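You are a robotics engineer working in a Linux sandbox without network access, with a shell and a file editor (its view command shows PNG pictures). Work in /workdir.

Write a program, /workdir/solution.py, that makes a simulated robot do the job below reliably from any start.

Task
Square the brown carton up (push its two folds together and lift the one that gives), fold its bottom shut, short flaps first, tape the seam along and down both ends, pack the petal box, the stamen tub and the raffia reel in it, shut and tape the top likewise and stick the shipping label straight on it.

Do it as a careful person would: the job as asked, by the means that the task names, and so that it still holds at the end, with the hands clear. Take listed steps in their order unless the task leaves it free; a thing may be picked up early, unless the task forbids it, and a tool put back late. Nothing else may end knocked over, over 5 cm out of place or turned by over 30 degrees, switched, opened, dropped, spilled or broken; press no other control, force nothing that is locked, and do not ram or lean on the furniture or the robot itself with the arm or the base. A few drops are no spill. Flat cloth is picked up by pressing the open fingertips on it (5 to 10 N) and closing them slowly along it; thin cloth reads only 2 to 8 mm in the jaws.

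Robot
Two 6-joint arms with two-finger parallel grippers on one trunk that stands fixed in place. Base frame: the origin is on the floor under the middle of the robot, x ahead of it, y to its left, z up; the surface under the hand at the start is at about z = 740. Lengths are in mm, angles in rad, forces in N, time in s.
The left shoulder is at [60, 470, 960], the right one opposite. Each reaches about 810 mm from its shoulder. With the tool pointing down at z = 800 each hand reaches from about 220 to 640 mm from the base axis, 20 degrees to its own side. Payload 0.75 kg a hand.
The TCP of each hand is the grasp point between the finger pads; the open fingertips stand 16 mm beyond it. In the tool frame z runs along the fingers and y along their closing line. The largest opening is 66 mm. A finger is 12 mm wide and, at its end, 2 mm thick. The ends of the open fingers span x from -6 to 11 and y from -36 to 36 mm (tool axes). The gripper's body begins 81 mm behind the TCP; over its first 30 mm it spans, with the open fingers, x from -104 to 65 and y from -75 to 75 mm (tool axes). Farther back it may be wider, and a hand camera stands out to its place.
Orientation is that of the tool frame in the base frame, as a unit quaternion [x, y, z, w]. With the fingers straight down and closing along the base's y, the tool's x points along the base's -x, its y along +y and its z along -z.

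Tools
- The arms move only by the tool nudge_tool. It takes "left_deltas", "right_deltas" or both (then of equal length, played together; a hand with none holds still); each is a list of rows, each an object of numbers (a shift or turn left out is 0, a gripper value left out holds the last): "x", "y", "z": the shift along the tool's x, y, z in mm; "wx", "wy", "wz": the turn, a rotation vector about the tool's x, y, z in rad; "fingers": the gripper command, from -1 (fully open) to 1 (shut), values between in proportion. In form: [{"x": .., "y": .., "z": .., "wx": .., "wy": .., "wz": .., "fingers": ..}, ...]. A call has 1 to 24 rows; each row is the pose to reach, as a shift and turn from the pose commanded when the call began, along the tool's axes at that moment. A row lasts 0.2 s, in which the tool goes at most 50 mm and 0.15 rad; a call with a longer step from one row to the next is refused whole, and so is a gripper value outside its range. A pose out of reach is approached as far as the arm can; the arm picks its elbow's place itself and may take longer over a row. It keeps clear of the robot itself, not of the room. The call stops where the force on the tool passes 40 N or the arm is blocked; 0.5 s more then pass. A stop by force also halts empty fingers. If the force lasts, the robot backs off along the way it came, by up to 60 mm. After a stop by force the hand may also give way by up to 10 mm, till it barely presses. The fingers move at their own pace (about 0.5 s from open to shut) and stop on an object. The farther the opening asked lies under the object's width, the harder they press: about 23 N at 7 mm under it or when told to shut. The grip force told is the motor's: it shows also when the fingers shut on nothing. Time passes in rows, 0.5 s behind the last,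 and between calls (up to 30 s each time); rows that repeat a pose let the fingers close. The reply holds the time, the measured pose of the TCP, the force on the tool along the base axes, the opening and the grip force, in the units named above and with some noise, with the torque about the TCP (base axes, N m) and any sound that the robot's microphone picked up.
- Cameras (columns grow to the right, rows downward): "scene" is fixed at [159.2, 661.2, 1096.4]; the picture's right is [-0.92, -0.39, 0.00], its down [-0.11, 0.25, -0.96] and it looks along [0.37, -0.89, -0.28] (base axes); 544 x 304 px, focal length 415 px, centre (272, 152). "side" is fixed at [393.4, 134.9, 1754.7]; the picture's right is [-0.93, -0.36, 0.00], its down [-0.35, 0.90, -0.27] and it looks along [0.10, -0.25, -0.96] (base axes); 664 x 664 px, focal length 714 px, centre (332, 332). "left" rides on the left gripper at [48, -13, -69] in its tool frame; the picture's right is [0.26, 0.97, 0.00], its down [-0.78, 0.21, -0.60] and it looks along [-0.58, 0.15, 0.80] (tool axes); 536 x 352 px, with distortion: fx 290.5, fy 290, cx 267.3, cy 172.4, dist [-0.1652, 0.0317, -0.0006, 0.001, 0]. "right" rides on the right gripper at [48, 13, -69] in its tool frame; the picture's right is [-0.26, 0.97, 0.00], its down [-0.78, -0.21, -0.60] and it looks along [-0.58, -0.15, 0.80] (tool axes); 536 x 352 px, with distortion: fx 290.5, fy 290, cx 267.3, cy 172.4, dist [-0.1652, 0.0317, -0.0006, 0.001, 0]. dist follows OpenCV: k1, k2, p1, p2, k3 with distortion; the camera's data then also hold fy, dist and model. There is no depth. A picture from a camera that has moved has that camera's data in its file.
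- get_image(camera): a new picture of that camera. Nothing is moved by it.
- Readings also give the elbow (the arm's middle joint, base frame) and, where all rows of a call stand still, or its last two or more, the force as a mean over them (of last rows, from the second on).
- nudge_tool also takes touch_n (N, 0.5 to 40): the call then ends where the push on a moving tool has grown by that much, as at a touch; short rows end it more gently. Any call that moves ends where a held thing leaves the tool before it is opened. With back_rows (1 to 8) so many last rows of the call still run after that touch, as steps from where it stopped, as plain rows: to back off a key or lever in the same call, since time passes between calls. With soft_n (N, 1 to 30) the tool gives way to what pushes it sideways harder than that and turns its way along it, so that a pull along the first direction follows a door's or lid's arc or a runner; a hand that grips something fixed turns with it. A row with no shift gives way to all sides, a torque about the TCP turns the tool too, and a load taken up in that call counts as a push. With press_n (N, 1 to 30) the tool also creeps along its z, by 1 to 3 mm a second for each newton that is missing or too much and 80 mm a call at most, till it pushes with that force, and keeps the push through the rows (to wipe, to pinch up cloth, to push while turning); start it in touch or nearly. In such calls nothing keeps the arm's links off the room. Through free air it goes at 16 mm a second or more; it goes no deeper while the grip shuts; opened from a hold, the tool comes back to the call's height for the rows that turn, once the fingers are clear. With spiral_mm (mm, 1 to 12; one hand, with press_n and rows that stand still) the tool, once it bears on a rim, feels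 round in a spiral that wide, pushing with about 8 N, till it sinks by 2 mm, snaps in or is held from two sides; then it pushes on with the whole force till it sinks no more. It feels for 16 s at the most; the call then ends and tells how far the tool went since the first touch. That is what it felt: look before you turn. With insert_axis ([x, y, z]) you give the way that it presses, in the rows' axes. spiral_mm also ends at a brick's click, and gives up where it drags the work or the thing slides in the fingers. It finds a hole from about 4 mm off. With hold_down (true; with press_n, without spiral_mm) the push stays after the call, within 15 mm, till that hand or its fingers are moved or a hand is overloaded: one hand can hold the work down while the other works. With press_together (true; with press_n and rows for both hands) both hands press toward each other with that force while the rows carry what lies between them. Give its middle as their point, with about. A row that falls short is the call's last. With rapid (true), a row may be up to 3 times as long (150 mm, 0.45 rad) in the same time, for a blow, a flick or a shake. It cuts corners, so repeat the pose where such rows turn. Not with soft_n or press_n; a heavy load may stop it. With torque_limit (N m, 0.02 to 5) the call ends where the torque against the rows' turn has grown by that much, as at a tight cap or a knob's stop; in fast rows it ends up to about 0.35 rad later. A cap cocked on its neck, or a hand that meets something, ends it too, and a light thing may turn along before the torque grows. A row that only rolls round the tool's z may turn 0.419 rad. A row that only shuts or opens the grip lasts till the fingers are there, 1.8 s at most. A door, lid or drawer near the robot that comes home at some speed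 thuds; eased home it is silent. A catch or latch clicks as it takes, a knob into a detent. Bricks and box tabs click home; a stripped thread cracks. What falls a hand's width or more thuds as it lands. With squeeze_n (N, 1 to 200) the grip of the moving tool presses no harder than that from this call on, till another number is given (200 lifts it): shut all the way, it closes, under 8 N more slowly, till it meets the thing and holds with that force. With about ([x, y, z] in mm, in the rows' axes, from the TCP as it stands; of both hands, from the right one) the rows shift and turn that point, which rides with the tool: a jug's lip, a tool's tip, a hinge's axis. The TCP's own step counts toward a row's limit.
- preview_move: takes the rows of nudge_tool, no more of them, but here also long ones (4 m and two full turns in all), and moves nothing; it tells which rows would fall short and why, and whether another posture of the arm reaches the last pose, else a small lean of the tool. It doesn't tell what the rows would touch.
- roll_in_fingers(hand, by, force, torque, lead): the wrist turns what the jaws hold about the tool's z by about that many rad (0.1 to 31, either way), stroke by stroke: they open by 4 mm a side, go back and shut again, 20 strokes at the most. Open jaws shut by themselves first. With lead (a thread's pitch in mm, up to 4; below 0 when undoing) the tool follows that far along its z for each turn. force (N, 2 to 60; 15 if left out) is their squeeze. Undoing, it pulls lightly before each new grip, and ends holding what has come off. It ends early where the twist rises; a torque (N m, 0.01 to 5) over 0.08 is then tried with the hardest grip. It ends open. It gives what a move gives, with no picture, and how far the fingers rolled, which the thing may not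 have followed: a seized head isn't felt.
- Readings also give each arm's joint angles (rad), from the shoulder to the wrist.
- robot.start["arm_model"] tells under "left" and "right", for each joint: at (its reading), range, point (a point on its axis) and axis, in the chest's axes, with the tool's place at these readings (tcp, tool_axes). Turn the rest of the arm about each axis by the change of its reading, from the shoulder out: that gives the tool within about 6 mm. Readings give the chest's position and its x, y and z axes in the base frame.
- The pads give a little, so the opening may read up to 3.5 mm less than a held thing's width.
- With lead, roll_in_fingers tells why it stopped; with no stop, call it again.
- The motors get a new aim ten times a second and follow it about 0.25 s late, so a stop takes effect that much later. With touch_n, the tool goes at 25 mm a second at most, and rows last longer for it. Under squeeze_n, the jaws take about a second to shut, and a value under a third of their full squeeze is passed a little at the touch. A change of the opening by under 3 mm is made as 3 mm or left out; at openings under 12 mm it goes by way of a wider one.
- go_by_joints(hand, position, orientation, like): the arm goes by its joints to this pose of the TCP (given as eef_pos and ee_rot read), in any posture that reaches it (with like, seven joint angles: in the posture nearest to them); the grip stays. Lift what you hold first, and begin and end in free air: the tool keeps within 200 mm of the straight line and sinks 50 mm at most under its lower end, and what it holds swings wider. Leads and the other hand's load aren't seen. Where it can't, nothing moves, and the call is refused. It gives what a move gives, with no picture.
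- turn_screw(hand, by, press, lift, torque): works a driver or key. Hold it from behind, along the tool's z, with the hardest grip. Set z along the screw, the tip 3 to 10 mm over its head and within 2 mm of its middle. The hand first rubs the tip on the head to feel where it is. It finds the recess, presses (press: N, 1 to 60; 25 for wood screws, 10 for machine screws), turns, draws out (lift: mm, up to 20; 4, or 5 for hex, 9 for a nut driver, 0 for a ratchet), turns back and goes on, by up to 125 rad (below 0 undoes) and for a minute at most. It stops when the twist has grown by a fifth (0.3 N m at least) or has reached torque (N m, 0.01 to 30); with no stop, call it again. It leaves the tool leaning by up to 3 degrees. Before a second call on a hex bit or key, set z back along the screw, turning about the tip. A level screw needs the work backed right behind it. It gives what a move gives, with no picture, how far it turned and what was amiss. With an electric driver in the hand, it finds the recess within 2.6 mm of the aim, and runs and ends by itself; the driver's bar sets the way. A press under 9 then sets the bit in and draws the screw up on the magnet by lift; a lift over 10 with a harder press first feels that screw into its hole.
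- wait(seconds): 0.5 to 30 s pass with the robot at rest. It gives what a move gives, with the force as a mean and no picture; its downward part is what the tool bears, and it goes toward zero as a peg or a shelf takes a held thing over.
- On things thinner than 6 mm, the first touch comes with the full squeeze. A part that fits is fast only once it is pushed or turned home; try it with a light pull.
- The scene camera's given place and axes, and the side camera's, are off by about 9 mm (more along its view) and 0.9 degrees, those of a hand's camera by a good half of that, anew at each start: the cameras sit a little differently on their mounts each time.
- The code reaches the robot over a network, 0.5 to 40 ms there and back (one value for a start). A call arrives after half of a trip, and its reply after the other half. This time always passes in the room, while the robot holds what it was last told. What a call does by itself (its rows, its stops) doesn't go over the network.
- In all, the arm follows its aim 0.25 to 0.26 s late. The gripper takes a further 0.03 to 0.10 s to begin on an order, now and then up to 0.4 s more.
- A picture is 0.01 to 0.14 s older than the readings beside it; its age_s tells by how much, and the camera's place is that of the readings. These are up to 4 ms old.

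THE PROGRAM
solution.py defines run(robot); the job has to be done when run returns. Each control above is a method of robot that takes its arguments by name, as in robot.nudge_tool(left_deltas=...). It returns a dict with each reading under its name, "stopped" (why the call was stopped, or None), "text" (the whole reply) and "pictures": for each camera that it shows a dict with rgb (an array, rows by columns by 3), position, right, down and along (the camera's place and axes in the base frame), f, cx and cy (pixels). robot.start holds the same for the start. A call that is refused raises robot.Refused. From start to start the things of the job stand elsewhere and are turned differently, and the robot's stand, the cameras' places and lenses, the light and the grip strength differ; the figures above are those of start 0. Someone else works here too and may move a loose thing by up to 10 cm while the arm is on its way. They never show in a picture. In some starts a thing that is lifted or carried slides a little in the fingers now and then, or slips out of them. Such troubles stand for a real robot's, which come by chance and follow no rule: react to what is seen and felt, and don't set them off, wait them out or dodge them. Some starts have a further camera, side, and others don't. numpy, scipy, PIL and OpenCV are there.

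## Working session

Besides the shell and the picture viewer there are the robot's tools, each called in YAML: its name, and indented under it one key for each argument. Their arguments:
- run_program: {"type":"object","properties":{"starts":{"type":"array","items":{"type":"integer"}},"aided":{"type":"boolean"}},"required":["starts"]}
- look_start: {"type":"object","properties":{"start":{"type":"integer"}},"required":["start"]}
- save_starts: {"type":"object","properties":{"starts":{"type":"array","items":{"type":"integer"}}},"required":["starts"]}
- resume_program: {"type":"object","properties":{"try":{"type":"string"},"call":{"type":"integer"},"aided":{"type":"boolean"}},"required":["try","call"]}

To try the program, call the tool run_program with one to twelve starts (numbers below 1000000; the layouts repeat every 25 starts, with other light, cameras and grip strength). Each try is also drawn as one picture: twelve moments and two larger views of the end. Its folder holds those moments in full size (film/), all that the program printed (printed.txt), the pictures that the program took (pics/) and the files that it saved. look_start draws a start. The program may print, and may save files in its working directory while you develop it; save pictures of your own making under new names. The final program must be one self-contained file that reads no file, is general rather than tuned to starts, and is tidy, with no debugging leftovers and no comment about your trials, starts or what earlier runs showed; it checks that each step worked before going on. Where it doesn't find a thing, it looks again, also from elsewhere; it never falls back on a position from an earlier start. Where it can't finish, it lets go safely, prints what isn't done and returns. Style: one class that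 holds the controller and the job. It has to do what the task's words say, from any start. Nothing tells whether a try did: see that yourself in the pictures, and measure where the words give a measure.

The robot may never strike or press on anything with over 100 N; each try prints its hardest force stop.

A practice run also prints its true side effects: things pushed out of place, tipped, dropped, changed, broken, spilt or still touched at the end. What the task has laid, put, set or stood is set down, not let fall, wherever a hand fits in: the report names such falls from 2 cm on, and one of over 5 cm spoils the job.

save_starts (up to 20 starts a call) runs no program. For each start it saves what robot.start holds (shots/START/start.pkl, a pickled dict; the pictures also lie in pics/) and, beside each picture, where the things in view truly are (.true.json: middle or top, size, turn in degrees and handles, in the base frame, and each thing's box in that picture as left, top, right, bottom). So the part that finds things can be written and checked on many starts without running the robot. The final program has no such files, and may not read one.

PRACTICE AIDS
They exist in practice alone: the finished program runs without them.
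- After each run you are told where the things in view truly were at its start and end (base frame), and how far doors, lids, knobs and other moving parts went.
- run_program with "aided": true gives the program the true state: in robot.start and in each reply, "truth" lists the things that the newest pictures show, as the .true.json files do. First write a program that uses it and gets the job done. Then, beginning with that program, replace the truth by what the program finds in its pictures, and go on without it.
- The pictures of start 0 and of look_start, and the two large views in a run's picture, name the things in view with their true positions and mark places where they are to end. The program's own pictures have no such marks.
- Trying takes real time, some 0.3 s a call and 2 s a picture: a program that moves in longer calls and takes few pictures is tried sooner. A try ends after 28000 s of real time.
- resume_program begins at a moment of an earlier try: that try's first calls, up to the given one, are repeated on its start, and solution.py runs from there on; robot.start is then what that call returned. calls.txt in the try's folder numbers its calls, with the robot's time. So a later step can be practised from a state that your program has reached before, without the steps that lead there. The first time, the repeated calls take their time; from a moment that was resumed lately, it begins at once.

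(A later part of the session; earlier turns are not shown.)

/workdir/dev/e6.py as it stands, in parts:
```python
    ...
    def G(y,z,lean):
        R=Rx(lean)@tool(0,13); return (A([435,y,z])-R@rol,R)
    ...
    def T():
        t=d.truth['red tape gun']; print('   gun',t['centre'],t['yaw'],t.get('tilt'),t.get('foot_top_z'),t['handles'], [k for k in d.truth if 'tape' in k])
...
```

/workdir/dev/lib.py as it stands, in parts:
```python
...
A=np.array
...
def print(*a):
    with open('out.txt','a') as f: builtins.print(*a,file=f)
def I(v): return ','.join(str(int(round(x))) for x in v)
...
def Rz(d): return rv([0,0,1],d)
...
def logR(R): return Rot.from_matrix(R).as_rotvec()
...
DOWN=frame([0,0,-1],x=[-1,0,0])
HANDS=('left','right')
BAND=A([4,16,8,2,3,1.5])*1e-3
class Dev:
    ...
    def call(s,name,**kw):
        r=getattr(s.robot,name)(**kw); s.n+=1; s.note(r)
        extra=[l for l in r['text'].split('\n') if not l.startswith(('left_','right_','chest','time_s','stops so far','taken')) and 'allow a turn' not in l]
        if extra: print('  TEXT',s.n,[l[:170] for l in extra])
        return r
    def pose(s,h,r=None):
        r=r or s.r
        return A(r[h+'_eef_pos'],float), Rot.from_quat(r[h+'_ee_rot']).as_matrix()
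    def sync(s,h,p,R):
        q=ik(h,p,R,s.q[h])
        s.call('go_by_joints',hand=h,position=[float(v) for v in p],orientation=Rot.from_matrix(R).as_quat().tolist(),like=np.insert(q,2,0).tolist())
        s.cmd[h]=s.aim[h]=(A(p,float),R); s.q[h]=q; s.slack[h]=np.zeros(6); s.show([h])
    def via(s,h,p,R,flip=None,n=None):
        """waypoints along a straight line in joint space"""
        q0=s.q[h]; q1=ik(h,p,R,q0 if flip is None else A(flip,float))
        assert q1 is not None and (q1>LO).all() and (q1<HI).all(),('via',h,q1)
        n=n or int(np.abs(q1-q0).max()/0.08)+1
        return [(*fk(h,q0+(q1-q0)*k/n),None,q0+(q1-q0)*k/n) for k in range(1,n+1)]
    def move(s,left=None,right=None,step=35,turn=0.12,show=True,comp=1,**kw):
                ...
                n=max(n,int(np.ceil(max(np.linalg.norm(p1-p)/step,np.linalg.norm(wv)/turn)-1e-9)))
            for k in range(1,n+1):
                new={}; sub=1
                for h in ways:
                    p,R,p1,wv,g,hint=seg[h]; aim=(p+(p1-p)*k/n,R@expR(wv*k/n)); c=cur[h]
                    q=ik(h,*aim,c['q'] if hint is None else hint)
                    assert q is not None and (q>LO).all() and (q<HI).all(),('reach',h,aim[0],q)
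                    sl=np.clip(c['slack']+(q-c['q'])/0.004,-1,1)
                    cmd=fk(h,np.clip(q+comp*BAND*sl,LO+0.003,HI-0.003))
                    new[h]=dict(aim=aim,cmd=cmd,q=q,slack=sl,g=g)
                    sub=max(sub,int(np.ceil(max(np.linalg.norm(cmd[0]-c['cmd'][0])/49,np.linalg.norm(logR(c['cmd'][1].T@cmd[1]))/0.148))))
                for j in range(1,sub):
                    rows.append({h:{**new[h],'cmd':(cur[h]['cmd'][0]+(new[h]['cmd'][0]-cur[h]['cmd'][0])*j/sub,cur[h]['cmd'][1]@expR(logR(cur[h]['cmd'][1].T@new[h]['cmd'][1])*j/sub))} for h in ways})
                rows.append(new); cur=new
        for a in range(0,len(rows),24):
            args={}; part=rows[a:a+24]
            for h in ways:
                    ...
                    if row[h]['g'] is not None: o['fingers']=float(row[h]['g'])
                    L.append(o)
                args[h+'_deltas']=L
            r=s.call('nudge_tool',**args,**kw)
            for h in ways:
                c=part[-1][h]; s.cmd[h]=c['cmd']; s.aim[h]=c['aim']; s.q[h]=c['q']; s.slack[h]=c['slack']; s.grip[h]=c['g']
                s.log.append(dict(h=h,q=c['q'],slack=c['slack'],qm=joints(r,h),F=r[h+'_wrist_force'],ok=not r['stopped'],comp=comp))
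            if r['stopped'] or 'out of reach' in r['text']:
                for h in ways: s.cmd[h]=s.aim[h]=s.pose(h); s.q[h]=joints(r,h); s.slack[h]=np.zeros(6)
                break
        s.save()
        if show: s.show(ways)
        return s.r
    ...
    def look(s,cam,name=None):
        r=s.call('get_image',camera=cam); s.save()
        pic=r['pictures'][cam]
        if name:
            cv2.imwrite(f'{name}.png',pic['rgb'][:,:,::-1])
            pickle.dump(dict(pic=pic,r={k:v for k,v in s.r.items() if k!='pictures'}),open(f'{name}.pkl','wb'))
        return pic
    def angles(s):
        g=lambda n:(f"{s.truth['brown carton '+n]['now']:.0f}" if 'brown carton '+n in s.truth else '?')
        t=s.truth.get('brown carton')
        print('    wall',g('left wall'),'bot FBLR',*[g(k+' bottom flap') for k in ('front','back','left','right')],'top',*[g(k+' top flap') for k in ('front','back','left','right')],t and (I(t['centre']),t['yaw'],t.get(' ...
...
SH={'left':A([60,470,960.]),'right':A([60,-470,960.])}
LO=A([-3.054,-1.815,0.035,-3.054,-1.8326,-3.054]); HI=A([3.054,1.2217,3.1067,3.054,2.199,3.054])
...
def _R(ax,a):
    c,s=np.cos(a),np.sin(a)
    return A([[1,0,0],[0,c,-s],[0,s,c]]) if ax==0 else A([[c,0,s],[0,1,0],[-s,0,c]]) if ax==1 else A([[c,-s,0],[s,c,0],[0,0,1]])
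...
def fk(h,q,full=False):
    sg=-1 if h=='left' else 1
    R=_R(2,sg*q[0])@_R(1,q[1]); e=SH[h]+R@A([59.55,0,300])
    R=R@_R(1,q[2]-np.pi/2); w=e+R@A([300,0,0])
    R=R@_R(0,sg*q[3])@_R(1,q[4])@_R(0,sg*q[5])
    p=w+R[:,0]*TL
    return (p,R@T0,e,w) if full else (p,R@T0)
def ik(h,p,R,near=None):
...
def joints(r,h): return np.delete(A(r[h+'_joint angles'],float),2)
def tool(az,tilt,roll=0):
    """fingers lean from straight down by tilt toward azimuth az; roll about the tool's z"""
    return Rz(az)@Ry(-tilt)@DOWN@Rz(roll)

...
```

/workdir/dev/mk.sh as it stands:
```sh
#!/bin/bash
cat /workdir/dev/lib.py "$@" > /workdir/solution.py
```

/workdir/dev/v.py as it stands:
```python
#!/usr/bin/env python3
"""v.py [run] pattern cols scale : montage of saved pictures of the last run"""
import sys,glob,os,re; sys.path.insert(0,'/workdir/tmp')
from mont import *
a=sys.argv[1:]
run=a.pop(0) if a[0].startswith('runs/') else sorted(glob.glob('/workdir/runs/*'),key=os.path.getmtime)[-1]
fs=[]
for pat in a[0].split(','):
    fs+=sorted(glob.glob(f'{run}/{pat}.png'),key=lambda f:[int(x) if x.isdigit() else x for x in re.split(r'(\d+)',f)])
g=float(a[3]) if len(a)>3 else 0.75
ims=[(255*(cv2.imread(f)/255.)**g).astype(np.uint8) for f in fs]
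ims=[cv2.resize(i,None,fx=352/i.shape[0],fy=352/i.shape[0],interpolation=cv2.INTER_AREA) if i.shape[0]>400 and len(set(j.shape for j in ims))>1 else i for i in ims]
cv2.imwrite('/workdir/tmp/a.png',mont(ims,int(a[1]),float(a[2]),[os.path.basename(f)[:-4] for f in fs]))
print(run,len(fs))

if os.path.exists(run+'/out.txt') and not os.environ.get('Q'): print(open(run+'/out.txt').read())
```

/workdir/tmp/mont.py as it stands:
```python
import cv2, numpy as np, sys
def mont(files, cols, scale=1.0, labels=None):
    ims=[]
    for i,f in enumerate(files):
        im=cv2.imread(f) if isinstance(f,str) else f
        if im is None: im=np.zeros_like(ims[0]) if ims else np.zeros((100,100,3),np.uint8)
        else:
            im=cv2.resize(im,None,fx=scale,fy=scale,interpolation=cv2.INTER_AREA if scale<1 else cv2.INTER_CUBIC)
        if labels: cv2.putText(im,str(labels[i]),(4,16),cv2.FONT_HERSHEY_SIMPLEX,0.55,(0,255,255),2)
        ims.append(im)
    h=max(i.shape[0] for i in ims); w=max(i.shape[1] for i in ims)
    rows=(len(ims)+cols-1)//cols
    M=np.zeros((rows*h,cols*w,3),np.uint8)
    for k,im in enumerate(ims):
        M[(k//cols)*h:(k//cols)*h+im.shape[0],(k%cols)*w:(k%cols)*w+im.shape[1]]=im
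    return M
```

```bash
cd /workdir; cat > dev/e7.py <<'E'
def run(robot):
    d=Dev(robot)
    rng=np.random.default_rng(1)
    d.sync('right',[380,-200,1050],DOWN); d.sync('left',[380,200,1050],DOWN)
    for i in range(26):
        W={}
        for h,sg in (('left',1),('right',-1)):
            while True:
                p=A([rng.uniform(280,430),sg*rng.uniform(130,420),rng.uniform(930,1100)]); R=tool(-sg*rng.uniform(30,110),rng.uniform(0,60),rng.uniform(-40,40))
                q=ik(h,p,R,d.q[h])
                if q is not None and (q>LO+.1).all() and (q<HI-.1).all() and abs(q[4])>0.5 and q[2]>0.3 and np.abs(q-d.q[h]).max()<1.2: break
            W[h]=(p,R)
        n=12
        d.move(left=d.via('left',*W['left'],n=n),right=d.via('right',*W['right'],n=n),step=49,turn=0.14,show=False)
    pickle.dump(d.log,open('log.pkl','wb'))
E
dev/mk.sh dev/e7.py
```

```text
(no output)
```

run_program:
  starts: [22,47]

```text
start 22: the program ran to its end; ended at 79 s after 28 calls; force stops 0; side effects: none; picture: runs/018_start22/film.png
truly, at the start (base frame, mm): brown carton middle [435.0, -15.0, 742.0], turned -90.0 degrees; petal box middle [327.0, 303.0, 760.0], turned -109.0 degrees; brown carton inside top [390.0, -15.0, 828.0], turned -90.0 degrees; stamen tub middle [425.0, 315.0, 769.0], turned -90.0 degrees; raffia reel middle [425.0, 215.0, 765.0], turned -90.0 degrees; shipping label middle [549.0, 255.0, 815.0], turned -90.0 degrees; label feeder middle [575.0, 255.0, 777.0], turned -90.0 degrees; brown carton back bottom flap middle [341.0, -185.0, 752.0], turned to 0.0 degrees (shut 90.0, open 0.0); brown carton front bottom flap middle [341.0, -15.0, 742.0], turned to 0.0 degrees (shut 90.0, open 0.0); brown carton left bottom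 flap middle [345.0, 20.0, 749.0], turned to 0.0 degrees (shut 90.0, open 0.0); brown carton back wall middle [435.0, -185.0, 752.0], turned to 178.0 degrees (shut 90.0, open 0.0); brown carton left wall middle [435.0, 20.0, 749.0], turned to 2.0 degrees (shut 90.0, open 0.0); brown carton back top flap middle [529.0, -185.0, 752.0], turned to 0.0 degrees (shut 90.0, open 0.0); brown carton front top flap middle [529.0, -15.0, 742.0], turned to 0.0 degrees (shut 90.0, open 0.0); brown carton left top flap middle [525.0, 20.0, 749.0], turned to 0.0 degrees (shut 90.0, open 0.0); red tape gun middle [460.0, -419.0, 769.0], turned 0.0 degrees
truly, at the end (base frame, mm): brown carton middle [435.0, -15.0, 742.0], turned -90.0 degrees; petal box middle [327.0, 303.0, 760.0], turned -109.0 degrees; brown carton inside top [390.0, -15.0, 828.0], turned -90.0 degrees; stamen tub middle [425.0, 315.0, 769.0], turned -90.0 degrees; raffia reel middle [425.0, 215.0, 765.0], turned -90.0 degrees; shipping label middle [549.0, 255.0, 815.0], turned -90.0 degrees; red tape gun middle [460.0, -419.0, 769.0], turned 0.0 degrees; brown carton right wall middle [435.0, -220.0, 745.0], turned to 2.0 degrees (shut 90.0, open 0.0); brown carton back bottom flap middle [341.0, -185.0, 752.0], turned to 0.0 degrees (shut 90.0, open 0.0); brown carton back wall middle [435.0, -185.0, 752.0], turned to 178.0 degrees (shut 90.0, open 0.0); brown carton right top flap middle [525.0, -220.0, 745.0], turned to -0.0 degrees (shut 90.0, open 0.0); brown carton back top flap middle [529.0, -185.0, 752.0], turned to 0.0 degrees (shut 90.0, open 0.0); label feeder middle [575.0, 255.0, 777.0], turned -90.0 degrees; brown carton front bottom flap middle [341.0, -15.0, 742.0], turned to 0.0 degrees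 (shut 90.0, open 0.0); brown carton left bottom flap middle [345.0, 20.0, 749.0], turned to 0.0 degrees (shut 90.0, open 0.0)
truly, parts that move: brown carton back bottom flap turns from 90 (shut) to 0 (open) degrees: 0 at the start, 0 to 0 on the way, 0 at the end; brown carton front bottom flap turns from 90 (shut) to 0 (open) degrees: 0 at the start, 0 to 0 on the way, 0 at the end; brown carton left bottom flap turns from 90 (shut) to 0 (open) degrees: 0 at the start, 0 to 0 on the way, 0 at the end; brown carton back wall turns from 90 (shut) to 0 (open) degrees: 178 at the start, 178 to 178 on the way, 178 at the end; brown carton left wall turns from 90 (shut) to 0 (open) degrees: 2 at the start, 2 to 2 on the way, 2 at the end; brown carton back top flap turns from 90 (shut) to 0 (open) degrees: 0 at the start, 0 to 0 on the way, 0 at the end; brown carton front top flap turns from 90 (shut) to 0 (open) degrees: 0 at the start, 0 to 0 on the way, 0 at the end; brown carton left top flap turns from 90 (shut) to 0 (open) degrees: 0 at the start, 0 to 0 on the way, 0 at the end

start 47: the program ran to its end; ended at 79 s after 28 calls; force stops 0; side effects: none; picture: runs/018_start47/film.png
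truly, at the start (base frame, mm): brown carton middle [435.0, -15.0, 742.0], turned -90.0 degrees; petal box middle [327.0, 303.0, 760.0], turned -109.0 degrees; brown carton inside top [390.0, -15.0, 828.0], turned -90.0 degrees; stamen tub middle [425.0, 315.0, 769.0], turned -90.0 degrees; raffia reel middle [425.0, 215.0, 765.0], turned -90.0 degrees; shipping label middle [549.0, 255.0, 815.0], turned -90.0 degrees; brown carton front bottom flap middle [341.0, -15.0, 742.0], turned to 0.0 degrees (shut 90.0, open 0.0); brown carton back bottom flap middle [341.0, -185.0, 752.0], turned to 0.0 degrees (shut 90.0, open 0.0); brown carton left bottom flap middle [345.0, 20.0, 749.0], turned to 0.0 degrees (shut 90.0, open 0.0); brown carton back wall middle [435.0, -185.0, 752.0], turned to 178.0 degrees (shut 90.0, open 0.0); brown carton left wall middle [435.0, 20.0, 749.0], turned to 2.0 degrees (shut 90.0, open 0.0); label feeder middle [575.0, 255.0, 777.0], turned -90.0 degrees; brown carton front top flap middle [529.0, -15.0, 742.0], turned to 0.0 degrees (shut 90.0, open 0.0); brown carton back top flap middle [529.0, -185.0, 752.0], turned to 0.0 degrees (shut 90.0, open 0.0); brown carton left top flap middle [525.0, 20.0, 749.0], turned to 0.0 degrees (shut 90.0, open 0.0); brown carton right top flap middle [525.0, -220.0, 745.0], turned to -0.0 degrees (shut 90.0, open 0.0)
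truly, at the end (base frame, mm): brown carton middle [435.0, -15.0, 742.0], turned -90.0 degrees; petal box middle [327.0, 303.0, 760.0], turned -109.0 degrees; brown carton inside top [390.0, -15.0, 828.0], turned -90.0 degrees; stamen tub middle [425.0, 315.0, 769.0], turned -90.0 degrees; raffia reel middle [425.0, 215.0, 765.0], turned -90.0 degrees; shipping label middle [549.0, 255.0, 815.0], turned -90.0 degrees; red tape gun middle [460.0, -420.0, 769.0], turned 0.0 degrees; brown carton right wall middle [435.0, -220.0, 745.0], turned to 2.0 degrees (shut 90.0, open 0.0); brown carton back bottom flap middle [341.0, -185.0, 752.0], turned to 0.0 degrees (shut 90.0, open 0.0); brown carton back wall middle [435.0, -185.0, 752.0], turned to 178.0 degrees (shut 90.0, open 0.0); brown carton right top flap middle [525.0, -220.0, 745.0], turned to -0.0 degrees (shut 90.0, open 0.0); brown carton back top flap middle [529.0, -185.0, 752.0], turned to 0.0 degrees (shut 90.0, open 0.0); label feeder middle [575.0, 255.0, 777.0], turned -90.0 degrees; brown carton left bottom flap middle [345.0, 20.0, 749.0], turned to 0.0 degrees (shut 90.0, open 0.0); brown carton front bottom flap middle [341.0, -15.0, 742.0], turned to 0.0 degrees (shut 90.0, open 0.0); brown carton left wall middle [435.0, 20.0, 749.0], turned to 2.0 degrees (shut 90.0, open 0.0)
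truly, parts that move: brown carton front bottom flap turns from 90 (shut) to 0 (open) degrees: 0 at the start, 0 to 0 on the way, 0 at the end; brown carton back bottom flap turns from 90 (shut) to 0 (open) degrees: 0 at the start, 0 to 0 on the way, 0 at the end; brown carton left bottom flap turns from 90 (shut) to 0 (open) degrees: 0 at the start, 0 to 0 on the way, 0 at the end; brown carton back wall turns from 90 (shut) to 0 (open) degrees: 178 at the start, 178 to 178 on the way, 178 at the end; brown carton left wall turns from 90 (shut) to 0 (open) degrees: 2 at the start, 2 to 2 on the way, 2 at the end; brown carton front top flap turns from 90 (shut) to 0 (open) degrees: 0 at the start, 0 to 0 on the way, 0 at the end; brown carton back top flap turns from 90 (shut) to 0 (open) degrees: 0 at the start, 0 to 0 on the way, 0 at the end; brown carton left top flap turns from 90 (shut) to 0 (open) degrees: 0 at the start, 0 to 0 on the way, 0 at the end
```

```bash
cd /workdir; cat > tmp/fit.py <<'E'
import sys; sys.path.insert(0,'dev')
from lib import *
from builtins import print
def grav(h,q):
    p,R,e,w=fk(h,q,True); sg=-1 if h=='left' else 1
    R0=_Rr(2,sg*q[0]); ay=R0[:,1]
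    R2=R0@_Rr(1,q[1]+q[2]-np.pi/2); R3=R2@_Rr(0,sg*q[3])
    g=A([0,0,-9.81e-3]); hand=w+R[:,2]*90
    ms=[(0.8,(SH[h]+e)/2),(0.75,(e+w)/2),(0.8,hand)]
    t=lambda o,a,M:sum(np.cross(c-o,m*g)@a for m,c in M)
    return A([0,t(SH[h],ay,ms),t(e,ay,ms[1:]),t(w,sg*R2[:,0],ms[2:]),t(w,R3[:,1],ms[2:]),0])
import lib; _Rr=lib._R
for run in ('018_start22','018_start47'):
  L=pickle.load(open(f'runs/{run}/log.pkl','rb'))
  for h in HANDS:
    l=[x for x in L if x['h']==h]
    E=A([x['qm']-x['q']-BAND*x['slack'] for x in l])*1e3; S=A([x['slack'] for x in l]); G=A([grav(h,x['q']) for x in l])
    s=run[-2:]+h[0]
    for j in range(6):
        X=np.c_[S[:,j],np.ones(len(l)),G[:,j],S[:,j]*np.abs(G[:,j])]
        if j in(0,5): X=X[:,:2]
        c=np.linalg.lstsq(X,E[:,j],rcond=None)[0]
        s+=f' | {c} sd {np.std(E[:,j]-X@c):.1f}'
    print(s)
    if h=='left': print(G.min(0),G.max(0))
    P=A([fk(h,x['qm'])[0]-fk(h,x['q'])[0] for x in l]); print('   tcp err mean',P.mean(0),'sd',P.std(0))
E
python3 tmp/fit.py
```

```text
22l | [-3.  1.] sd 2.1 | [-11.4   5.6   2.5  -1.1] sd 2.2 | [-0.4  2.2  1.1 -1.9] sd 1.6 | [-2.9 -1.7 12.5 -1.5] sd 4.0 | [-2.4 -0.3 14.2 -5.5] sd 1.8 | [-3.7  2.1] sd 5.0
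[ 0.   1.5  3.2 -0.5 -0.1  0. ] [0.  5.5 3.8 0.1 0.5 0. ]
   tcp err mean [-1.3  0.8 -7.4] sd [1.  0.7 1.9]
22r | [-4.2  0.1] sd 1.4 | [-8.6  3.7  2.7 -1.4] sd 1.3 | [-2.4 -4.4  3.  -1.5] sd 2.2 | [-2.4  1.1 22.  -3.3] sd 2.6 | [ -2.5   0.7   3.  -19.7] sd 2.4 | [-3.5  0.3] sd 3.3
   tcp err mean [-1.  -0.9 -7.4] sd [0.7 0.6 2.3]
47l | [-3.2  0.7] sd 2.6 | [-7.7  8.9  1.8 -2.2] sd 1.9 | [ -0.1 -12.    5.1  -2.3] sd 2.1 | [-3.1  0.8 24.4  1.6] sd 3.3 | [-4.7 -0.4 12.7  3.7] sd 2.9 | [-5.5  1.5] sd 4.9
[ 0.   1.5  3.2 -0.5 -0.1  0. ] [0.  5.5 3.8 0.1 0.5 0. ]
   tcp err mean [-1.   0.7 -7.2] sd [0.9 0.6 2. ]
47r | [-3.6 -0.9] sd 3.2 | [-4.8  8.6  1.6 -2.3] sd 2.0 | [-22.1   4.9   0.5   4.1] sd 3.0 | [ -0.7  -2.3   3.7 -11.8] sd 2.9 | [-6.3  0.1 14.3  8. ] sd 3.4 | [-2.1 -2.1] sd 4.6
   tcp err mean [-0.9 -1.1 -7.3] sd [0.8 0.8 2.1]
```

```bash
cd /workdir; cat > tmp/fit2.py <<'E'
import sys,glob; sys.path.insert(0,'dev')
from lib import *
from builtins import print
def jac(h,q):
    p,R=fk(h,q); J=np.zeros((6,6))
    for j in range(6):
        dq=q.copy(); dq[j]+=1e-6; p1,R1=fk(h,dq); J[:3,j]=(p1-p)*1e3; J[3:,j]=logR(R1@R.T)*1e6
    return J
for runs in (['018_start22','016_start22'],['018_start47']):
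  for h in HANDS:
    X=[];Y=[]
    for run in runs:
      for f in glob.glob(f'runs/{run}/state*.pkl'):
        s=pickle.load(open(f,'rb')); r=s['r']; qm=joints(r,h); qc=ik(h,*s['cmd'][h],qm)
        X.append(qm-qc); Y.append(jac(h,qm).T@np.r_[r[h+'_wrist_force'],r[h+'_ft_torque']])
    X=A(X);Y=A(Y); out=[]
    for j in range(6):
        c=np.polyfit(X[:,j],Y[:,j],1); out.append(f'{c[0]:.0f}/{c[1]:.2f}({np.std(Y[:,j]-np.polyval(c,X[:,j])):.2f})')
    print(runs[0],h,out)
E
python3 tmp/fit2.py
```

```text
018_start22 left ['67/-0.16(0.37)', '185/-3.60(2.10)', '265/-1.71(0.54)', '47/0.35(0.30)', '89/0.16(0.97)', '10/0.02(0.06)']
018_start22 right ['53/-0.02(0.49)', '120/-1.95(2.36)', '253/-1.68(1.21)', '47/0.15(0.49)', '-13/-0.25(1.23)', '7/0.01(0.05)']
018_start47 left ['13/0.00(0.45)', '2/0.18(0.43)', '204/-1.12(0.52)', '6/0.02(0.19)', '-68/-0.05(0.97)', '1/-0.00(0.03)']
018_start47 right ['38/0.03(0.58)', '6/0.01(0.37)', '173/-1.02(0.77)', '17/0.08(0.27)', '-25/-0.13(1.01)', '1/0.00(0.03)']
```

```bash
cd /workdir; python3 - <<'E'
s=open('dev/lib.py').read()
s=s.replace("cmd=fk(h,np.clip(q+comp*BAND*sl,LO+0.003,HI-0.003))","cmd=fk(h,np.clip(q+comp*BAND*sl-sag(h,q,getattr(s,'load',{}).get(h,0)),LO+0.003,HI-0.003))")
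s+='''
def sag(h,q,load=0):
    """how far the joints rest from their command under the arm's weight and a load (N) at the TCP"""
    p,R,e,w=fk(h,q,True); sg=-1 if h=='left' else 1
    R0=_R(2,sg*q[0]); R2=R0@_R(1,q[1]+q[2]-np.pi/2); R3=R2@_R(0,sg*q[3])
    ms=[(7.8,(SH[h]+e)/2),(7.4,(e+w)/2),(7.8,w+R[:,2]*90)]
    t=lambda o,a,M:sum(np.cross(c-o,[0,0,-m*1e-3])@a for m,c in M)
    own=A([0,t(SH[h],R0[:,1],ms),t(e,R0[:,1],ms[1:]),t(w,sg*R2[:,0],ms[2:]),t(w,R3[:,1],ms[2:]),0])
    L=[(load,p)]
    ext=A([0,t(SH[h],R0[:,1],L),t(e,R0[:,1],L),t(w,sg*R2[:,0],L),t(w,R3[:,1],L),0])
    return (own*[0,3.6,1.9,15,13,0]+ext*[0,5,5,25,25,0])*1e-3
'''
open('dev/lib.py','w').write(s)
E
cat > dev/e8.py <<'E'
def run(robot):
    d=Dev(robot)
    t=d.truth['brown carton']; c=A([*t['centre'][:2],740.]); th=t['yaw']+90; C=Rz(th)
    W=lambda x,y,z: c+C@A([x,y,z])
    tip=A([-6,0,16.])
    def L(y,z,t=20): R=tool(th-90,t); return (W(0,y,z)-R@tip,R,1)
    def Rr(y,z,t=35): R=tool(th+90,t); return (W(0,y,z)-R@tip,R,1)
    d.sync('left',*L(135,200)[:2]); d.sync('right',*Rr(-310,200)[:2])
    d.move(left=[L(135,50),L(133,15),L(132,3)],right=[Rr(-305,50),Rr(-302,15),Rr(-300,3)],step=25)
    d.move(left=L(90,2),right=Rr(-262,2),step=4); d.look('scene','a0'); d.angles()
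    d.move(right=Rr(-258,40),step=5); d.look('scene','a1'); d.angles()
    S=lambda a:np.sin(np.radians(a)); K=lambda a:np.cos(np.radians(a))
    LF=lambda a,t=20:L(-120+240*K(a)+2,max(2,240*S(a)-8),t); RF=lambda b,t=35:Rr(-120-170*K(b)+2,170*S(b)-6,t)
    d.move(left=[LF(0)]*3,right=[RF(20),RF(30),RF(40)],step=10); d.look('scene','a2'); d.angles()
    k=3
    for hold in (0.5,30):
        d.move(right=[RF(50),RF(60)],step=10); d.call('wait',seconds=hold); d.look('scene',f'a{k}'); d.angles(); k+=1
        d.move(right=[RF(40),RF(20),RF(5)],step=10); d.look('scene',f'a{k}'); d.angles(); k+=1
        d.move(right=[RF(20),RF(40)],step=10,show=False)
E
dev/mk.sh dev/e8.py
```

```text
(no output)
```

run_program:
  starts: [22]
  aided: true

```text
start 22: the program ran to its end; ended at 64 s after 21 calls; force stops 1, the hardest at 40 N; side effects: none; picture: runs/019_start22/film.png
truly, at the start (base frame, mm): brown carton middle [435.0, -15.0, 742.0], turned -90.0 degrees; petal box middle [327.0, 303.0, 760.0], turned -109.0 degrees; brown carton inside top [390.0, -15.0, 828.0], turned -90.0 degrees; stamen tub middle [425.0, 315.0, 769.0], turned -90.0 degrees; raffia reel middle [425.0, 215.0, 765.0], turned -90.0 degrees; shipping label middle [549.0, 255.0, 815.0], turned -90.0 degrees; label feeder middle [575.0, 255.0, 777.0], turned -90.0 degrees; brown carton back bottom flap middle [341.0, -185.0, 752.0], turned to 0.0 degrees (shut 90.0, open 0.0); brown carton front bottom flap middle [341.0, -15.0, 742.0], turned to 0.0 degrees (shut 90.0, open 0.0); brown carton left bottom flap middle [345.0, 20.0, 749.0], turned to 0.0 degrees (shut 90.0, open 0.0); brown carton back wall middle [435.0, -185.0, 752.0], turned to 178.0 degrees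 (shut 90.0, open 0.0); brown carton left wall middle [435.0, 20.0, 749.0], turned to 2.0 degrees (shut 90.0, open 0.0); brown carton back top flap middle [529.0, -185.0, 752.0], turned to 0.0 degrees (shut 90.0, open 0.0); brown carton front top flap middle [529.0, -15.0, 742.0], turned to 0.0 degrees (shut 90.0, open 0.0); brown carton left top flap middle [525.0, 20.0, 749.0], turned to 0.0 degrees (shut 90.0, open 0.0); red tape gun middle [460.0, -419.0, 769.0], turned 0.0 degrees
truly, at the end (base frame, mm): brown carton middle [445.0, -27.0, 742.0], turned -90.0 degrees; petal box middle [327.0, 303.0, 760.0], turned -109.0 degrees; brown carton inside top [400.0, -27.0, 828.0], turned -90.0 degrees; stamen tub middle [425.0, 315.0, 769.0], turned -90.0 degrees; raffia reel middle [425.0, 215.0, 765.0], turned -90.0 degrees; shipping label middle [549.0, 255.0, 815.0], turned -90.0 degrees; brown carton left wall middle [445.0, 8.0, 749.0], turned to 2.0 degrees (shut 90.0, open 0.0); brown carton left bottom flap middle [355.0, 8.0, 749.0], turned to 0.0 degrees (shut 90.0, open 0.0); brown carton back wall middle [445.0, -197.0, 752.0], turned to 178.0 degrees (shut 90.0, open 0.0); brown carton left top flap middle [535.0, 8.0, 749.0], turned to 0.0 degrees (shut 90.0, open 0.0); brown carton front bottom flap middle [351.0, -27.0, 742.0], turned to 0.0 degrees (shut 90.0, open 0.0); brown carton back bottom flap middle [351.0, -197.0, 752.0], turned to 0.0 degrees (shut 90.0, open 0.0); brown carton back top flap middle [539.0, -197.0, 752.0], turned to 0.0 degrees (shut 90.0, open 0.0); brown carton front top flap middle [539.0, -27.0, 742.0], turned to 0.1 degrees (shut 90.0, open 0.0); red tape gun middle [467.0, -418.0, 769.0], turned -9.0 degrees;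 label feeder middle [575.0, 255.0, 777.0], turned -90.0 degrees
truly, parts that move: brown carton back bottom flap turns from 90 (shut) to 0 (open) degrees: 0 at the start, 0 to 0 on the way, 0 at the end; brown carton front bottom flap turns from 90 (shut) to 0 (open) degrees: 0 at the start, 0 to 0 on the way, 0 at the end; brown carton left bottom flap turns from 90 (shut) to 0 (open) degrees: 0 at the start, 0 to 0 on the way, 0 at the end; brown carton back wall turns from 90 (shut) to 0 (open) degrees: 178 at the start, 178 to 178 on the way, 178 at the end; brown carton left wall turns from 90 (shut) to 0 (open) degrees: 2 at the start, 2 to 2 on the way, 2 at the end; brown carton back top flap turns from 90 (shut) to 0 (open) degrees: 0 at the start, 0 to 0 on the way, 0 at the end; brown carton front top flap turns from 90 (shut) to 0 (open) degrees: 0 at the start, 0 to 0.1 on the way, 0.1 at the end; brown carton left top flap turns from 90 (shut) to 0 (open) degrees: 0 at the start, 0 to 0 on the way, 0 at the end
```

```bash
cd /workdir; python3 dev/v.py 'a*' 4 0.7
```

```text
/workdir/runs/019_start22 7
[1] l p=433,135,947 e=-2,4,-6 F=-6,4,0
[2] r p=433,-339,936 e=-2,0,-13 F=8,0,-2
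[3] l p=435,128,761 e=0,0,5 F=-9,10,11 w=0.0 g=22
[3] r p=440,-325,766 e=5,4,13 F=-9,-2,20 w=0.0 g=20
  TEXT 4 ['stopped in row 11 (left hand): the force on the tool passed its limit at 40 N (the readings are from after the stop); the commanded pose is now the measured one']
[4] l p=450,109,762 e=0,0,0 F=3,-1,0
[4] r p=452,-317,765 e=0,0,0 F=0,1,2 w=0.0 g=20
    wall 2 bot FBLR 0 0 0 ? top 0 0 0 ? ('445,-27,742', -90.0, 0)
[6] r p=436,-285,795 e=1,2,6 F=4,0,-5 w=0.0 g=20
    wall 2 bot FBLR 0 0 0 ? top 0 0 0 ? ('445,-27,742', -90.0, 0)
[8] l p=436,116,763 e=1,-2,8 F=6,-4,-3
[8] r p=437,-276,860 e=2,1,7 F=0,0,-4 w=0.0 g=20
    wall 2 bot FBLR 0 0 0 ? top 0 0 0 ? ('445,-27,742', -90.0, 0)
[10] r p=437,-231,899 e=2,1,8 F=0,0,-3 w=0.0 g=20
    wall 2 bot FBLR 0 0 0 ? top 0 0 0 ? ('445,-27,742', -90.0, 0)
[13] r p=438,-315,766 e=3,1,7 F=-4,0,4 w=0.0 g=19
    wall 2 bot FBLR 0 0 0 ? top 0 0 0 ? ('444,-27,742', -90.0, 0)
[16] r p=436,-231,899 e=1,1,8 F=0,0,-4 w=0.0 g=20
    wall 2 bot FBLR 0 0 0 ? top 0 0 0 ? ('445,-27,742', -90.0, 0)
[19] r p=437,-315,765 e=2,1,7 F=-4,-1,3 w=0.0 g=20
    wall 2 bot FBLR 0 0 0 ? top 0 0 0 ? ('445,-27,743', -90.0, 0)
```

```bash
cd /workdir; python3 - <<'E'
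s=open('dev/lib.py').read()
s=s.replace("cmd=fk(h,np.clip(q+comp*BAND*sl-sag(h,q,getattr(s,'load',{}).get(h,0)),LO+0.003,HI-0.003))","cmd=s.ff(h,q,sl)")
s=s.replace("for h in ways: s.cmd[h]=s.aim[h]=s.pose(h); s.q[h]=joints(r,h); s.slack[h]=np.zeros(6)","for h in ways: s.slack[h]=np.zeros(6); s.anchor(h)")
s=s.replace("    def via(s,","""    def ff(s,h,q,sl): return fk(h,np.clip(q+BAND*sl-sag(h,q,getattr(s,'load',{}).get(h,0)),LO+0.003,HI-0.003))
    def anchor(s,*hands):
        for h in hands or HANDS:
            s.aim[h]=s.pose(h); q=ik(h,*s.aim[h],joints(s.r,h)); s.q[h]=joints(s.r,h) if q is None else q; s.cmd[h]=s.ff(h,s.q[h],s.slack[h])
    def via(s,""")
open('dev/lib.py','w').write(s)
E
cat > dev/e8.py <<'E'
def run(robot):
    d=Dev(robot)
    t=d.truth['brown carton']; c=A([*t['centre'][:2],740.]); th=t['yaw']+90; C=Rz(th)
    W=lambda x,y,z: c+C@A([x,y,z])
    tip=A([-6,0,16.]); dz={'left':0,'right':0}
    def L(y,z,t=20): R=tool(th-90,t); return (W(0,y,z+dz['left'])-R@tip,R,1)
    def Rr(y,z,t=30): R=tool(th+90,t); return (W(0,y,z+dz['right'])-R@tip,R,1)
    d.sync('left',*L(135,200)[:2]); d.sync('right',*Rr(-310,200)[:2])
    d.move(left=[L(140,50),L(140,25)],right=[Rr(-310,50),Rr(-310,25)],step=25); d.anchor()
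    d.move(left=L(140,-5),right=Rr(-310,-5),step=5)
    for h in HANDS:
        p,R=d.pose(h); dz[h]=(p+R@tip)[2]-740
    print(dz)
    d.move(left=L(138,0),right=Rr(-308,0),step=5)
    d.move(left=L(92,0),right=Rr(-262,0),step=4); d.look('scene','a0'); d.angles()
    d.move(right=Rr(-258,38),step=5); d.look('scene','a1'); d.angles()
    S=lambda a:np.sin(np.radians(a)); K=lambda a:np.cos(np.radians(a))
    LF=lambda a,t=20:L(-120+240*K(a)+2,max(0,240*S(a)-4),t); RF=lambda b,t=30:Rr(-120-170*K(b)+2,170*S(b)-4,t)
    d.move(left=[LF(0)]*3,right=[RF(20),RF(30),RF(40)],step=10); d.look('scene','a2'); d.angles()
    k=3
    for hold in (0.5,30):
        d.move(right=[RF(50),RF(60)],step=10); d.call('wait',seconds=hold); d.look('scene',f'a{k}'); d.angles(); k+=1
        d.move(right=[RF(40),RF(20),RF(5)],step=10); d.look('scene',f'a{k}'); d.angles(); k+=1
        d.move(right=[RF(20),RF(40)],step=10,show=False)
E
dev/mk.sh dev/e8.py
```

```text
(no output)
```

run_program:
  starts: [9]
  aided: true

```text
start 9: the program ran to its end; ended at 65 s after 23 calls; force stops 2, the hardest at 56 N; side effects: none; picture: runs/020_start9/film.png
truly, at the start (base frame, mm): brown carton middle [433.0, -36.0, 742.0], turned -104.0 degrees; petal box middle [319.0, 286.0, 760.0], turned -106.0 degrees; brown carton inside top [390.0, -25.0, 828.0], turned -104.0 degrees; stamen tub middle [453.0, 343.0, 769.0], turned -90.0 degrees; raffia reel middle [442.0, 235.0, 765.0], turned -84.0 degrees; shipping label middle [560.0, 308.0, 815.0], turned -118.0 degrees; brown carton left bottom flap middle [354.0, 19.0, 749.0], turned to 0.0 degrees (shut 90.0, open 0.0); brown carton front bottom flap middle [342.0, -14.0, 742.0], turned to 0.0 degrees (shut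 90.0, open 0.0); brown carton left wall middle [441.0, -2.0, 749.0], turned to 2.0 degrees (shut 90.0, open 0.0); brown carton back bottom flap middle [302.0, -179.0, 752.0], turned to 0.0 degrees (shut 90.0, open 0.0); brown carton back wall middle [393.0, -201.0, 752.0], turned to 178.0 degrees (shut 90.0, open 0.0); brown carton left top flap middle [529.0, -23.0, 749.0], turned to 0.0 degrees (shut 90.0, open 0.0); brown carton front top flap middle [524.0, -58.0, 742.0], turned to 0.0 degrees (shut 90.0, open 0.0); brown carton back top flap middle [484.0, -223.0, 752.0], turned to 0.0 degrees (shut 90.0, open 0.0); label feeder middle [583.0, 296.0, 777.0], turned -118.0 degrees; carton leaflet middle [776.0, -47.0, 873.0], turned -77.0 degrees
truly, at the end (base frame, mm): brown carton middle [433.0, -36.0, 742.0], turned -104.0 degrees; petal box middle [319.0, 286.0, 760.0], turned -106.0 degrees; brown carton inside top [390.0, -25.0, 828.0], turned -104.0 degrees; stamen tub middle [453.0, 343.0, 769.0], turned -90.0 degrees; raffia reel middle [442.0, 235.0, 765.0], turned -84.0 degrees; shipping label middle [560.0, 308.0, 815.0], turned -118.0 degrees; brown carton left wall middle [441.0, -2.0, 749.0], turned to 2.0 degrees (shut 90.0, open 0.0); brown carton left top flap middle [529.0, -23.0, 749.0], turned to 0.0 degrees (shut 90.0, open 0.0); brown carton left bottom flap middle [354.0, 19.0, 749.0], turned to 0.0 degrees (shut 90.0, open 0.0); brown carton back wall middle [393.0, -201.0, 752.0], turned to 178.0 degrees (shut 90.0, open 0.0); brown carton right top flap middle [472.0, -256.0, 745.0], turned to -0.0 degrees (shut 90.0, open 0.0); brown carton front top flap middle [524.0, -58.0, 742.0], turned to 0.0 degrees (shut 90.0, open 0.0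); brown carton front bottom flap middle [342.0, -14.0, 742.0], turned to 0.0 degrees (shut 90.0, open 0.0); brown carton back top flap middle [484.0, -223.0, 752.0], turned to 0.0 degrees (shut 90.0, open 0.0); brown carton back bottom flap middle [302.0, -179.0, 752.0], turned to 0.0 degrees (shut 90.0, open 0.0); label feeder middle [583.0, 296.0, 777.0], turned -118.0 degrees
truly, parts that move: brown carton left bottom flap turns from 90 (shut) to 0 (open) degrees: 0 at the start, 0 to 0 on the way, 0 at the end; brown carton front bottom flap turns from 90 (shut) to 0 (open) degrees: 0 at the start, 0 to 0 on the way, 0 at the end; brown carton left wall turns from 90 (shut) to 0 (open) degrees: 2 at the start, 2 to 2 on the way, 2 at the end; brown carton back bottom flap turns from 90 (shut) to 0 (open) degrees: 0 at the start, 0 to 0 on the way, 0 at the end; brown carton back wall turns from 90 (shut) to 0 (open) degrees: 178 at the start, 178 to 178 on the way, 178 at the end; brown carton left top flap turns from 90 (shut) to 0 (open) degrees: 0 at the start, 0 to 0 on the way, 0 at the end; brown carton front top flap turns from 90 (shut) to 0 (open) degrees: 0 at the start, 0 to 0 on the way, 0 at the end; brown carton back top flap turns from 90 (shut) to 0 (open) degrees: 0 at the start, 0 to 0 on the way, 0 at the end
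```

```bash
cd /workdir; python3 dev/v.py 'a*' 4 0.7
```

```text
/workdir/runs/020_start9 7
[1] l p=467,110,944 e=-2,4,-9 F=-8,6,-1
[2] r p=354,-349,942 e=-1,0,-8 F=6,1,0
[3] l p=470,111,781 e=1,0,3 F=2,-2,3 w=0.0 g=18
[3] r p=354,-350,778 e=0,-1,2 F=3,-1,2 w=0.0 g=18
  TEXT 4 ['stopped in row 7 (right hand): the force on the tool passed its limit at 56 N (the readings are from after the stop); the commanded pose is now the measured one']
[4] l p=469,113,757 e=0,0,0 F=-2,1,4 w=0.0 g=18
[4] r p=354,-349,756 e=0,0,0 F=-3,-1,4 w=0.6 g=2
{'left': np.float64(3.76989957188016), 'right': np.float64(5.0710777534794715)}
[5] l p=469,112,756 e=0,4,0 F=-8,10,12 w=0.0 g=18
[5] r p=355,-349,755 e=0,-2,-1 F=-7,-6,6
  TEXT 6 ['stopped in row 8 (right hand): the force on the tool passed its limit at 51 N (the readings are from after the stop); the commanded pose is now the measured one']
[6] l p=466,87,757 e=0,0,0 F=4,-5,4 w=0.0 g=19
[6] r p=363,-331,756 e=0,0,0 F=-4,-1,4
    wall 2 bot FBLR 0 0 0 ? top 0 0 0 ? ('433,-36,742', -104.0, 0)
[8] r p=364,-303,792 e=-4,-3,-2 F=-2,0,-4
    wall 2 bot FBLR 0 0 0 ? top 0 0 0 ? ('433,-36,742', -104.0, 0)
[10] l p=465,94,757 e=0,1,0 F=6,-7,-2 w=0.0 g=18
[10] r p=366,-294,859 e=-4,-4,-2 F=0,0,-5
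    wall 2 bot FBLR 0 0 0 ? top 0 0 0 ? ('433,-36,742', -104.0, 0)
[12] r p=375,-248,897 e=-5,-2,-2 F=-2,-1,-4
    wall 2 bot FBLR 0 0 0 ? top 0 0 0 ? ('433,-36,742', -104.0, 0)
[15] r p=357,-333,765 e=-3,-5,-2 F=1,0,2
    wall 2 bot FBLR 0 0 0 ? top 0 0 0 ? ('433,-36,742', -104.0, 0)
[18] r p=376,-248,896 e=-5,-2,-3 F=1,0,-4
    wall 2 bot FBLR 0 0 0 ? top 0 0 0 ? ('433,-36,742', -104.0, 0)
[21] r p=356,-333,764 e=-4,-5,-3 F=2,1,3
    wall 2 bot FBLR 0 0 0 ? top 0 0 0 ? ('433,-36,742', -104.0, 0)
```

```bash
cd /workdir; cat > dev/e9.py <<'E'
def run(robot):
    d=Dev(robot); log=[]
    tip=A([-6,0,16.])
    for h,xy,R in (('right',(354,-380),tool(76,30)),('right',(430,-100),tool(45,20)),('left',(469,125),tool(-104,20))):
        P=lambda z,dy=0,dx=0:(A([xy[0]+dx,xy[1]+dy,740+z])-R@tip,R,1)
        d.sync(h,*P(200)[:2]); d.move(**{h:[P(50),P(22)]},step=25,show=False); d.anchor(h)
        z=22
        def rec(tag):
            qm=joints(d.r,h); qc=ik(h,*d.cmd[h],qm); log.append(dict(h=h,tag=tag,qm=qm,qc=qc,F=d.r[h+'_wrist_force'],M=d.r[h+'_ft_torque']))
            print(tag,I(d.pose(h)[0]-d.aim[h][0]),I(d.pose(h)[0]-d.cmd[h][0]),'F',I(d.r[h+'_wrist_force']),'dq',I((qm-qc)*1e3),d.r[h+'_ft_torque'])
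        while z>-25:
            z-=3; d.move(**{h:P(z)},show=False); rec(z)
            if d.r[h+'_wrist_force'][2]>20 or d.r['stopped']: break
        for dy,dx in ((3,0),(6,0),(0,0),(-6,0)):
            d.move(**{h:P(z,dy,dx)},show=False); rec((dy,dx))
        d.move(**{h:P(200)},show=False)
        d.sync(h,[350,300 if h=='left' else -300,1050],DOWN)
    pickle.dump(log,open('log.pkl','wb'))
E
dev/mk.sh dev/e9.py
```

```text
(no output)
```

run_program:
  starts: [9]
  aided: true

```text
start 9: the program ran to its end; ended at 50 s after 49 calls; force stops 1, the hardest at 46 N; side effects: none; picture: runs/021_start9/film.png
truly, at the start (base frame, mm): brown carton middle [433.0, -36.0, 742.0], turned -104.0 degrees; petal box middle [319.0, 286.0, 760.0], turned -106.0 degrees; brown carton inside top [390.0, -25.0, 828.0], turned -104.0 degrees; stamen tub middle [453.0, 343.0, 769.0], turned -90.0 degrees; raffia reel middle [442.0, 235.0, 765.0], turned -84.0 degrees; shipping label middle [560.0, 308.0, 815.0], turned -118.0 degrees; brown carton left bottom flap middle [354.0, 19.0, 749.0], turned to 0.0 degrees (shut 90.0, open 0.0); brown carton front bottom flap middle [342.0, -14.0, 742.0], turned to 0.0 degrees (shut 90.0, open 0.0); brown carton left wall middle [441.0, -2.0, 749.0], turned to 2.0 degrees (shut 90.0, open 0.0); brown carton back bottom flap middle [302.0, -179.0, 752.0], turned to 0.0 degrees (shut 90.0, open 0.0); brown carton back wall middle [393.0, -201.0, 752.0], turned to 178.0 degrees (shut 90.0, open 0.0); brown carton left top flap middle [529.0, -23.0, 749.0], turned to 0.0 degrees (shut 90.0, open 0.0); brown carton front top flap middle [524.0, -58.0, 742.0], turned to 0.0 degrees (shut 90.0, open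 0.0); brown carton back top flap middle [484.0, -223.0, 752.0], turned to 0.0 degrees (shut 90.0, open 0.0); label feeder middle [583.0, 296.0, 777.0], turned -118.0 degrees; carton leaflet middle [776.0, -47.0, 873.0], turned -77.0 degrees
truly, at the end (base frame, mm): brown carton middle [438.0, -37.0, 742.0], turned -104.0 degrees; petal box middle [319.0, 286.0, 760.0], turned -106.0 degrees; brown carton inside top [394.0, -26.0, 828.0], turned -104.0 degrees; stamen tub middle [453.0, 343.0, 769.0], turned -90.0 degrees; raffia reel middle [442.0, 235.0, 765.0], turned -84.0 degrees; shipping label middle [560.0, 308.0, 815.0], turned -118.0 degrees; brown carton back wall middle [396.0, -201.0, 752.0], turned to 178.0 degrees (shut 90.0, open 0.0); brown carton back bottom flap middle [305.0, -178.0, 752.0], turned to 0.0 degrees (shut 90.0, open 0.0); brown carton back top flap middle [487.0, -224.0, 752.0], turned to 0.0 degrees (shut 90.0, open 0.0); label feeder middle [583.0, 296.0, 777.0], turned -118.0 degrees; red tape gun middle [550.0, -487.0, 769.0], turned 9.0 degrees; brown carton left bottom flap middle [359.0, 20.0, 749.0], turned to 0.0 degrees (shut 90.0, open 0.0); brown carton front bottom flap middle [347.0, -13.0, 742.0], turned to 0.1 degrees (shut 90.0, open 0.0); brown carton front top flap middle [529.0, -60.0, 742.0], turned to 0.1 degrees (shut 90.0, open 0.0); brown carton left wall middle [446.0, -3.0, 749.0], turned to 2.0 degrees (shut 90.0, open 0.0); brown carton left top flap middle [533.0, -25.0, 749.0], turned to 0.0 degrees (shut 90.0, open 0.0)
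truly, parts that move: brown carton left bottom flap turns from 90 (shut) to 0 (open) degrees: 0 at the start, 0 to 0 on the way, 0 at the end; brown carton front bottom flap turns from 90 (shut) to 0 (open) degrees: 0 at the start, 0 to 0.1 on the way, 0.1 at the end; brown carton left wall turns from 90 (shut) to 0 (open) degrees: 2 at the start, 2 to 2 on the way, 2 at the end; brown carton back bottom flap turns from 90 (shut) to 0 (open) degrees: 0 at the start, 0 to 0 on the way, 0 at the end; brown carton back wall turns from 90 (shut) to 0 (open) degrees: 178 at the start, 178 to 178 on the way, 178 at the end; brown carton left top flap turns from 90 (shut) to 0 (open) degrees: 0 at the start, 0 to 0 on the way, 0 at the end; brown carton front top flap turns from 90 (shut) to 0 (open) degrees: 0 at the start, 0 to 0.1 on the way, 0.1 at the end; brown carton back top flap turns from 90 (shut) to 0 (open) degrees: 0 at the start, 0 to 0 on the way, 0 at the end
```

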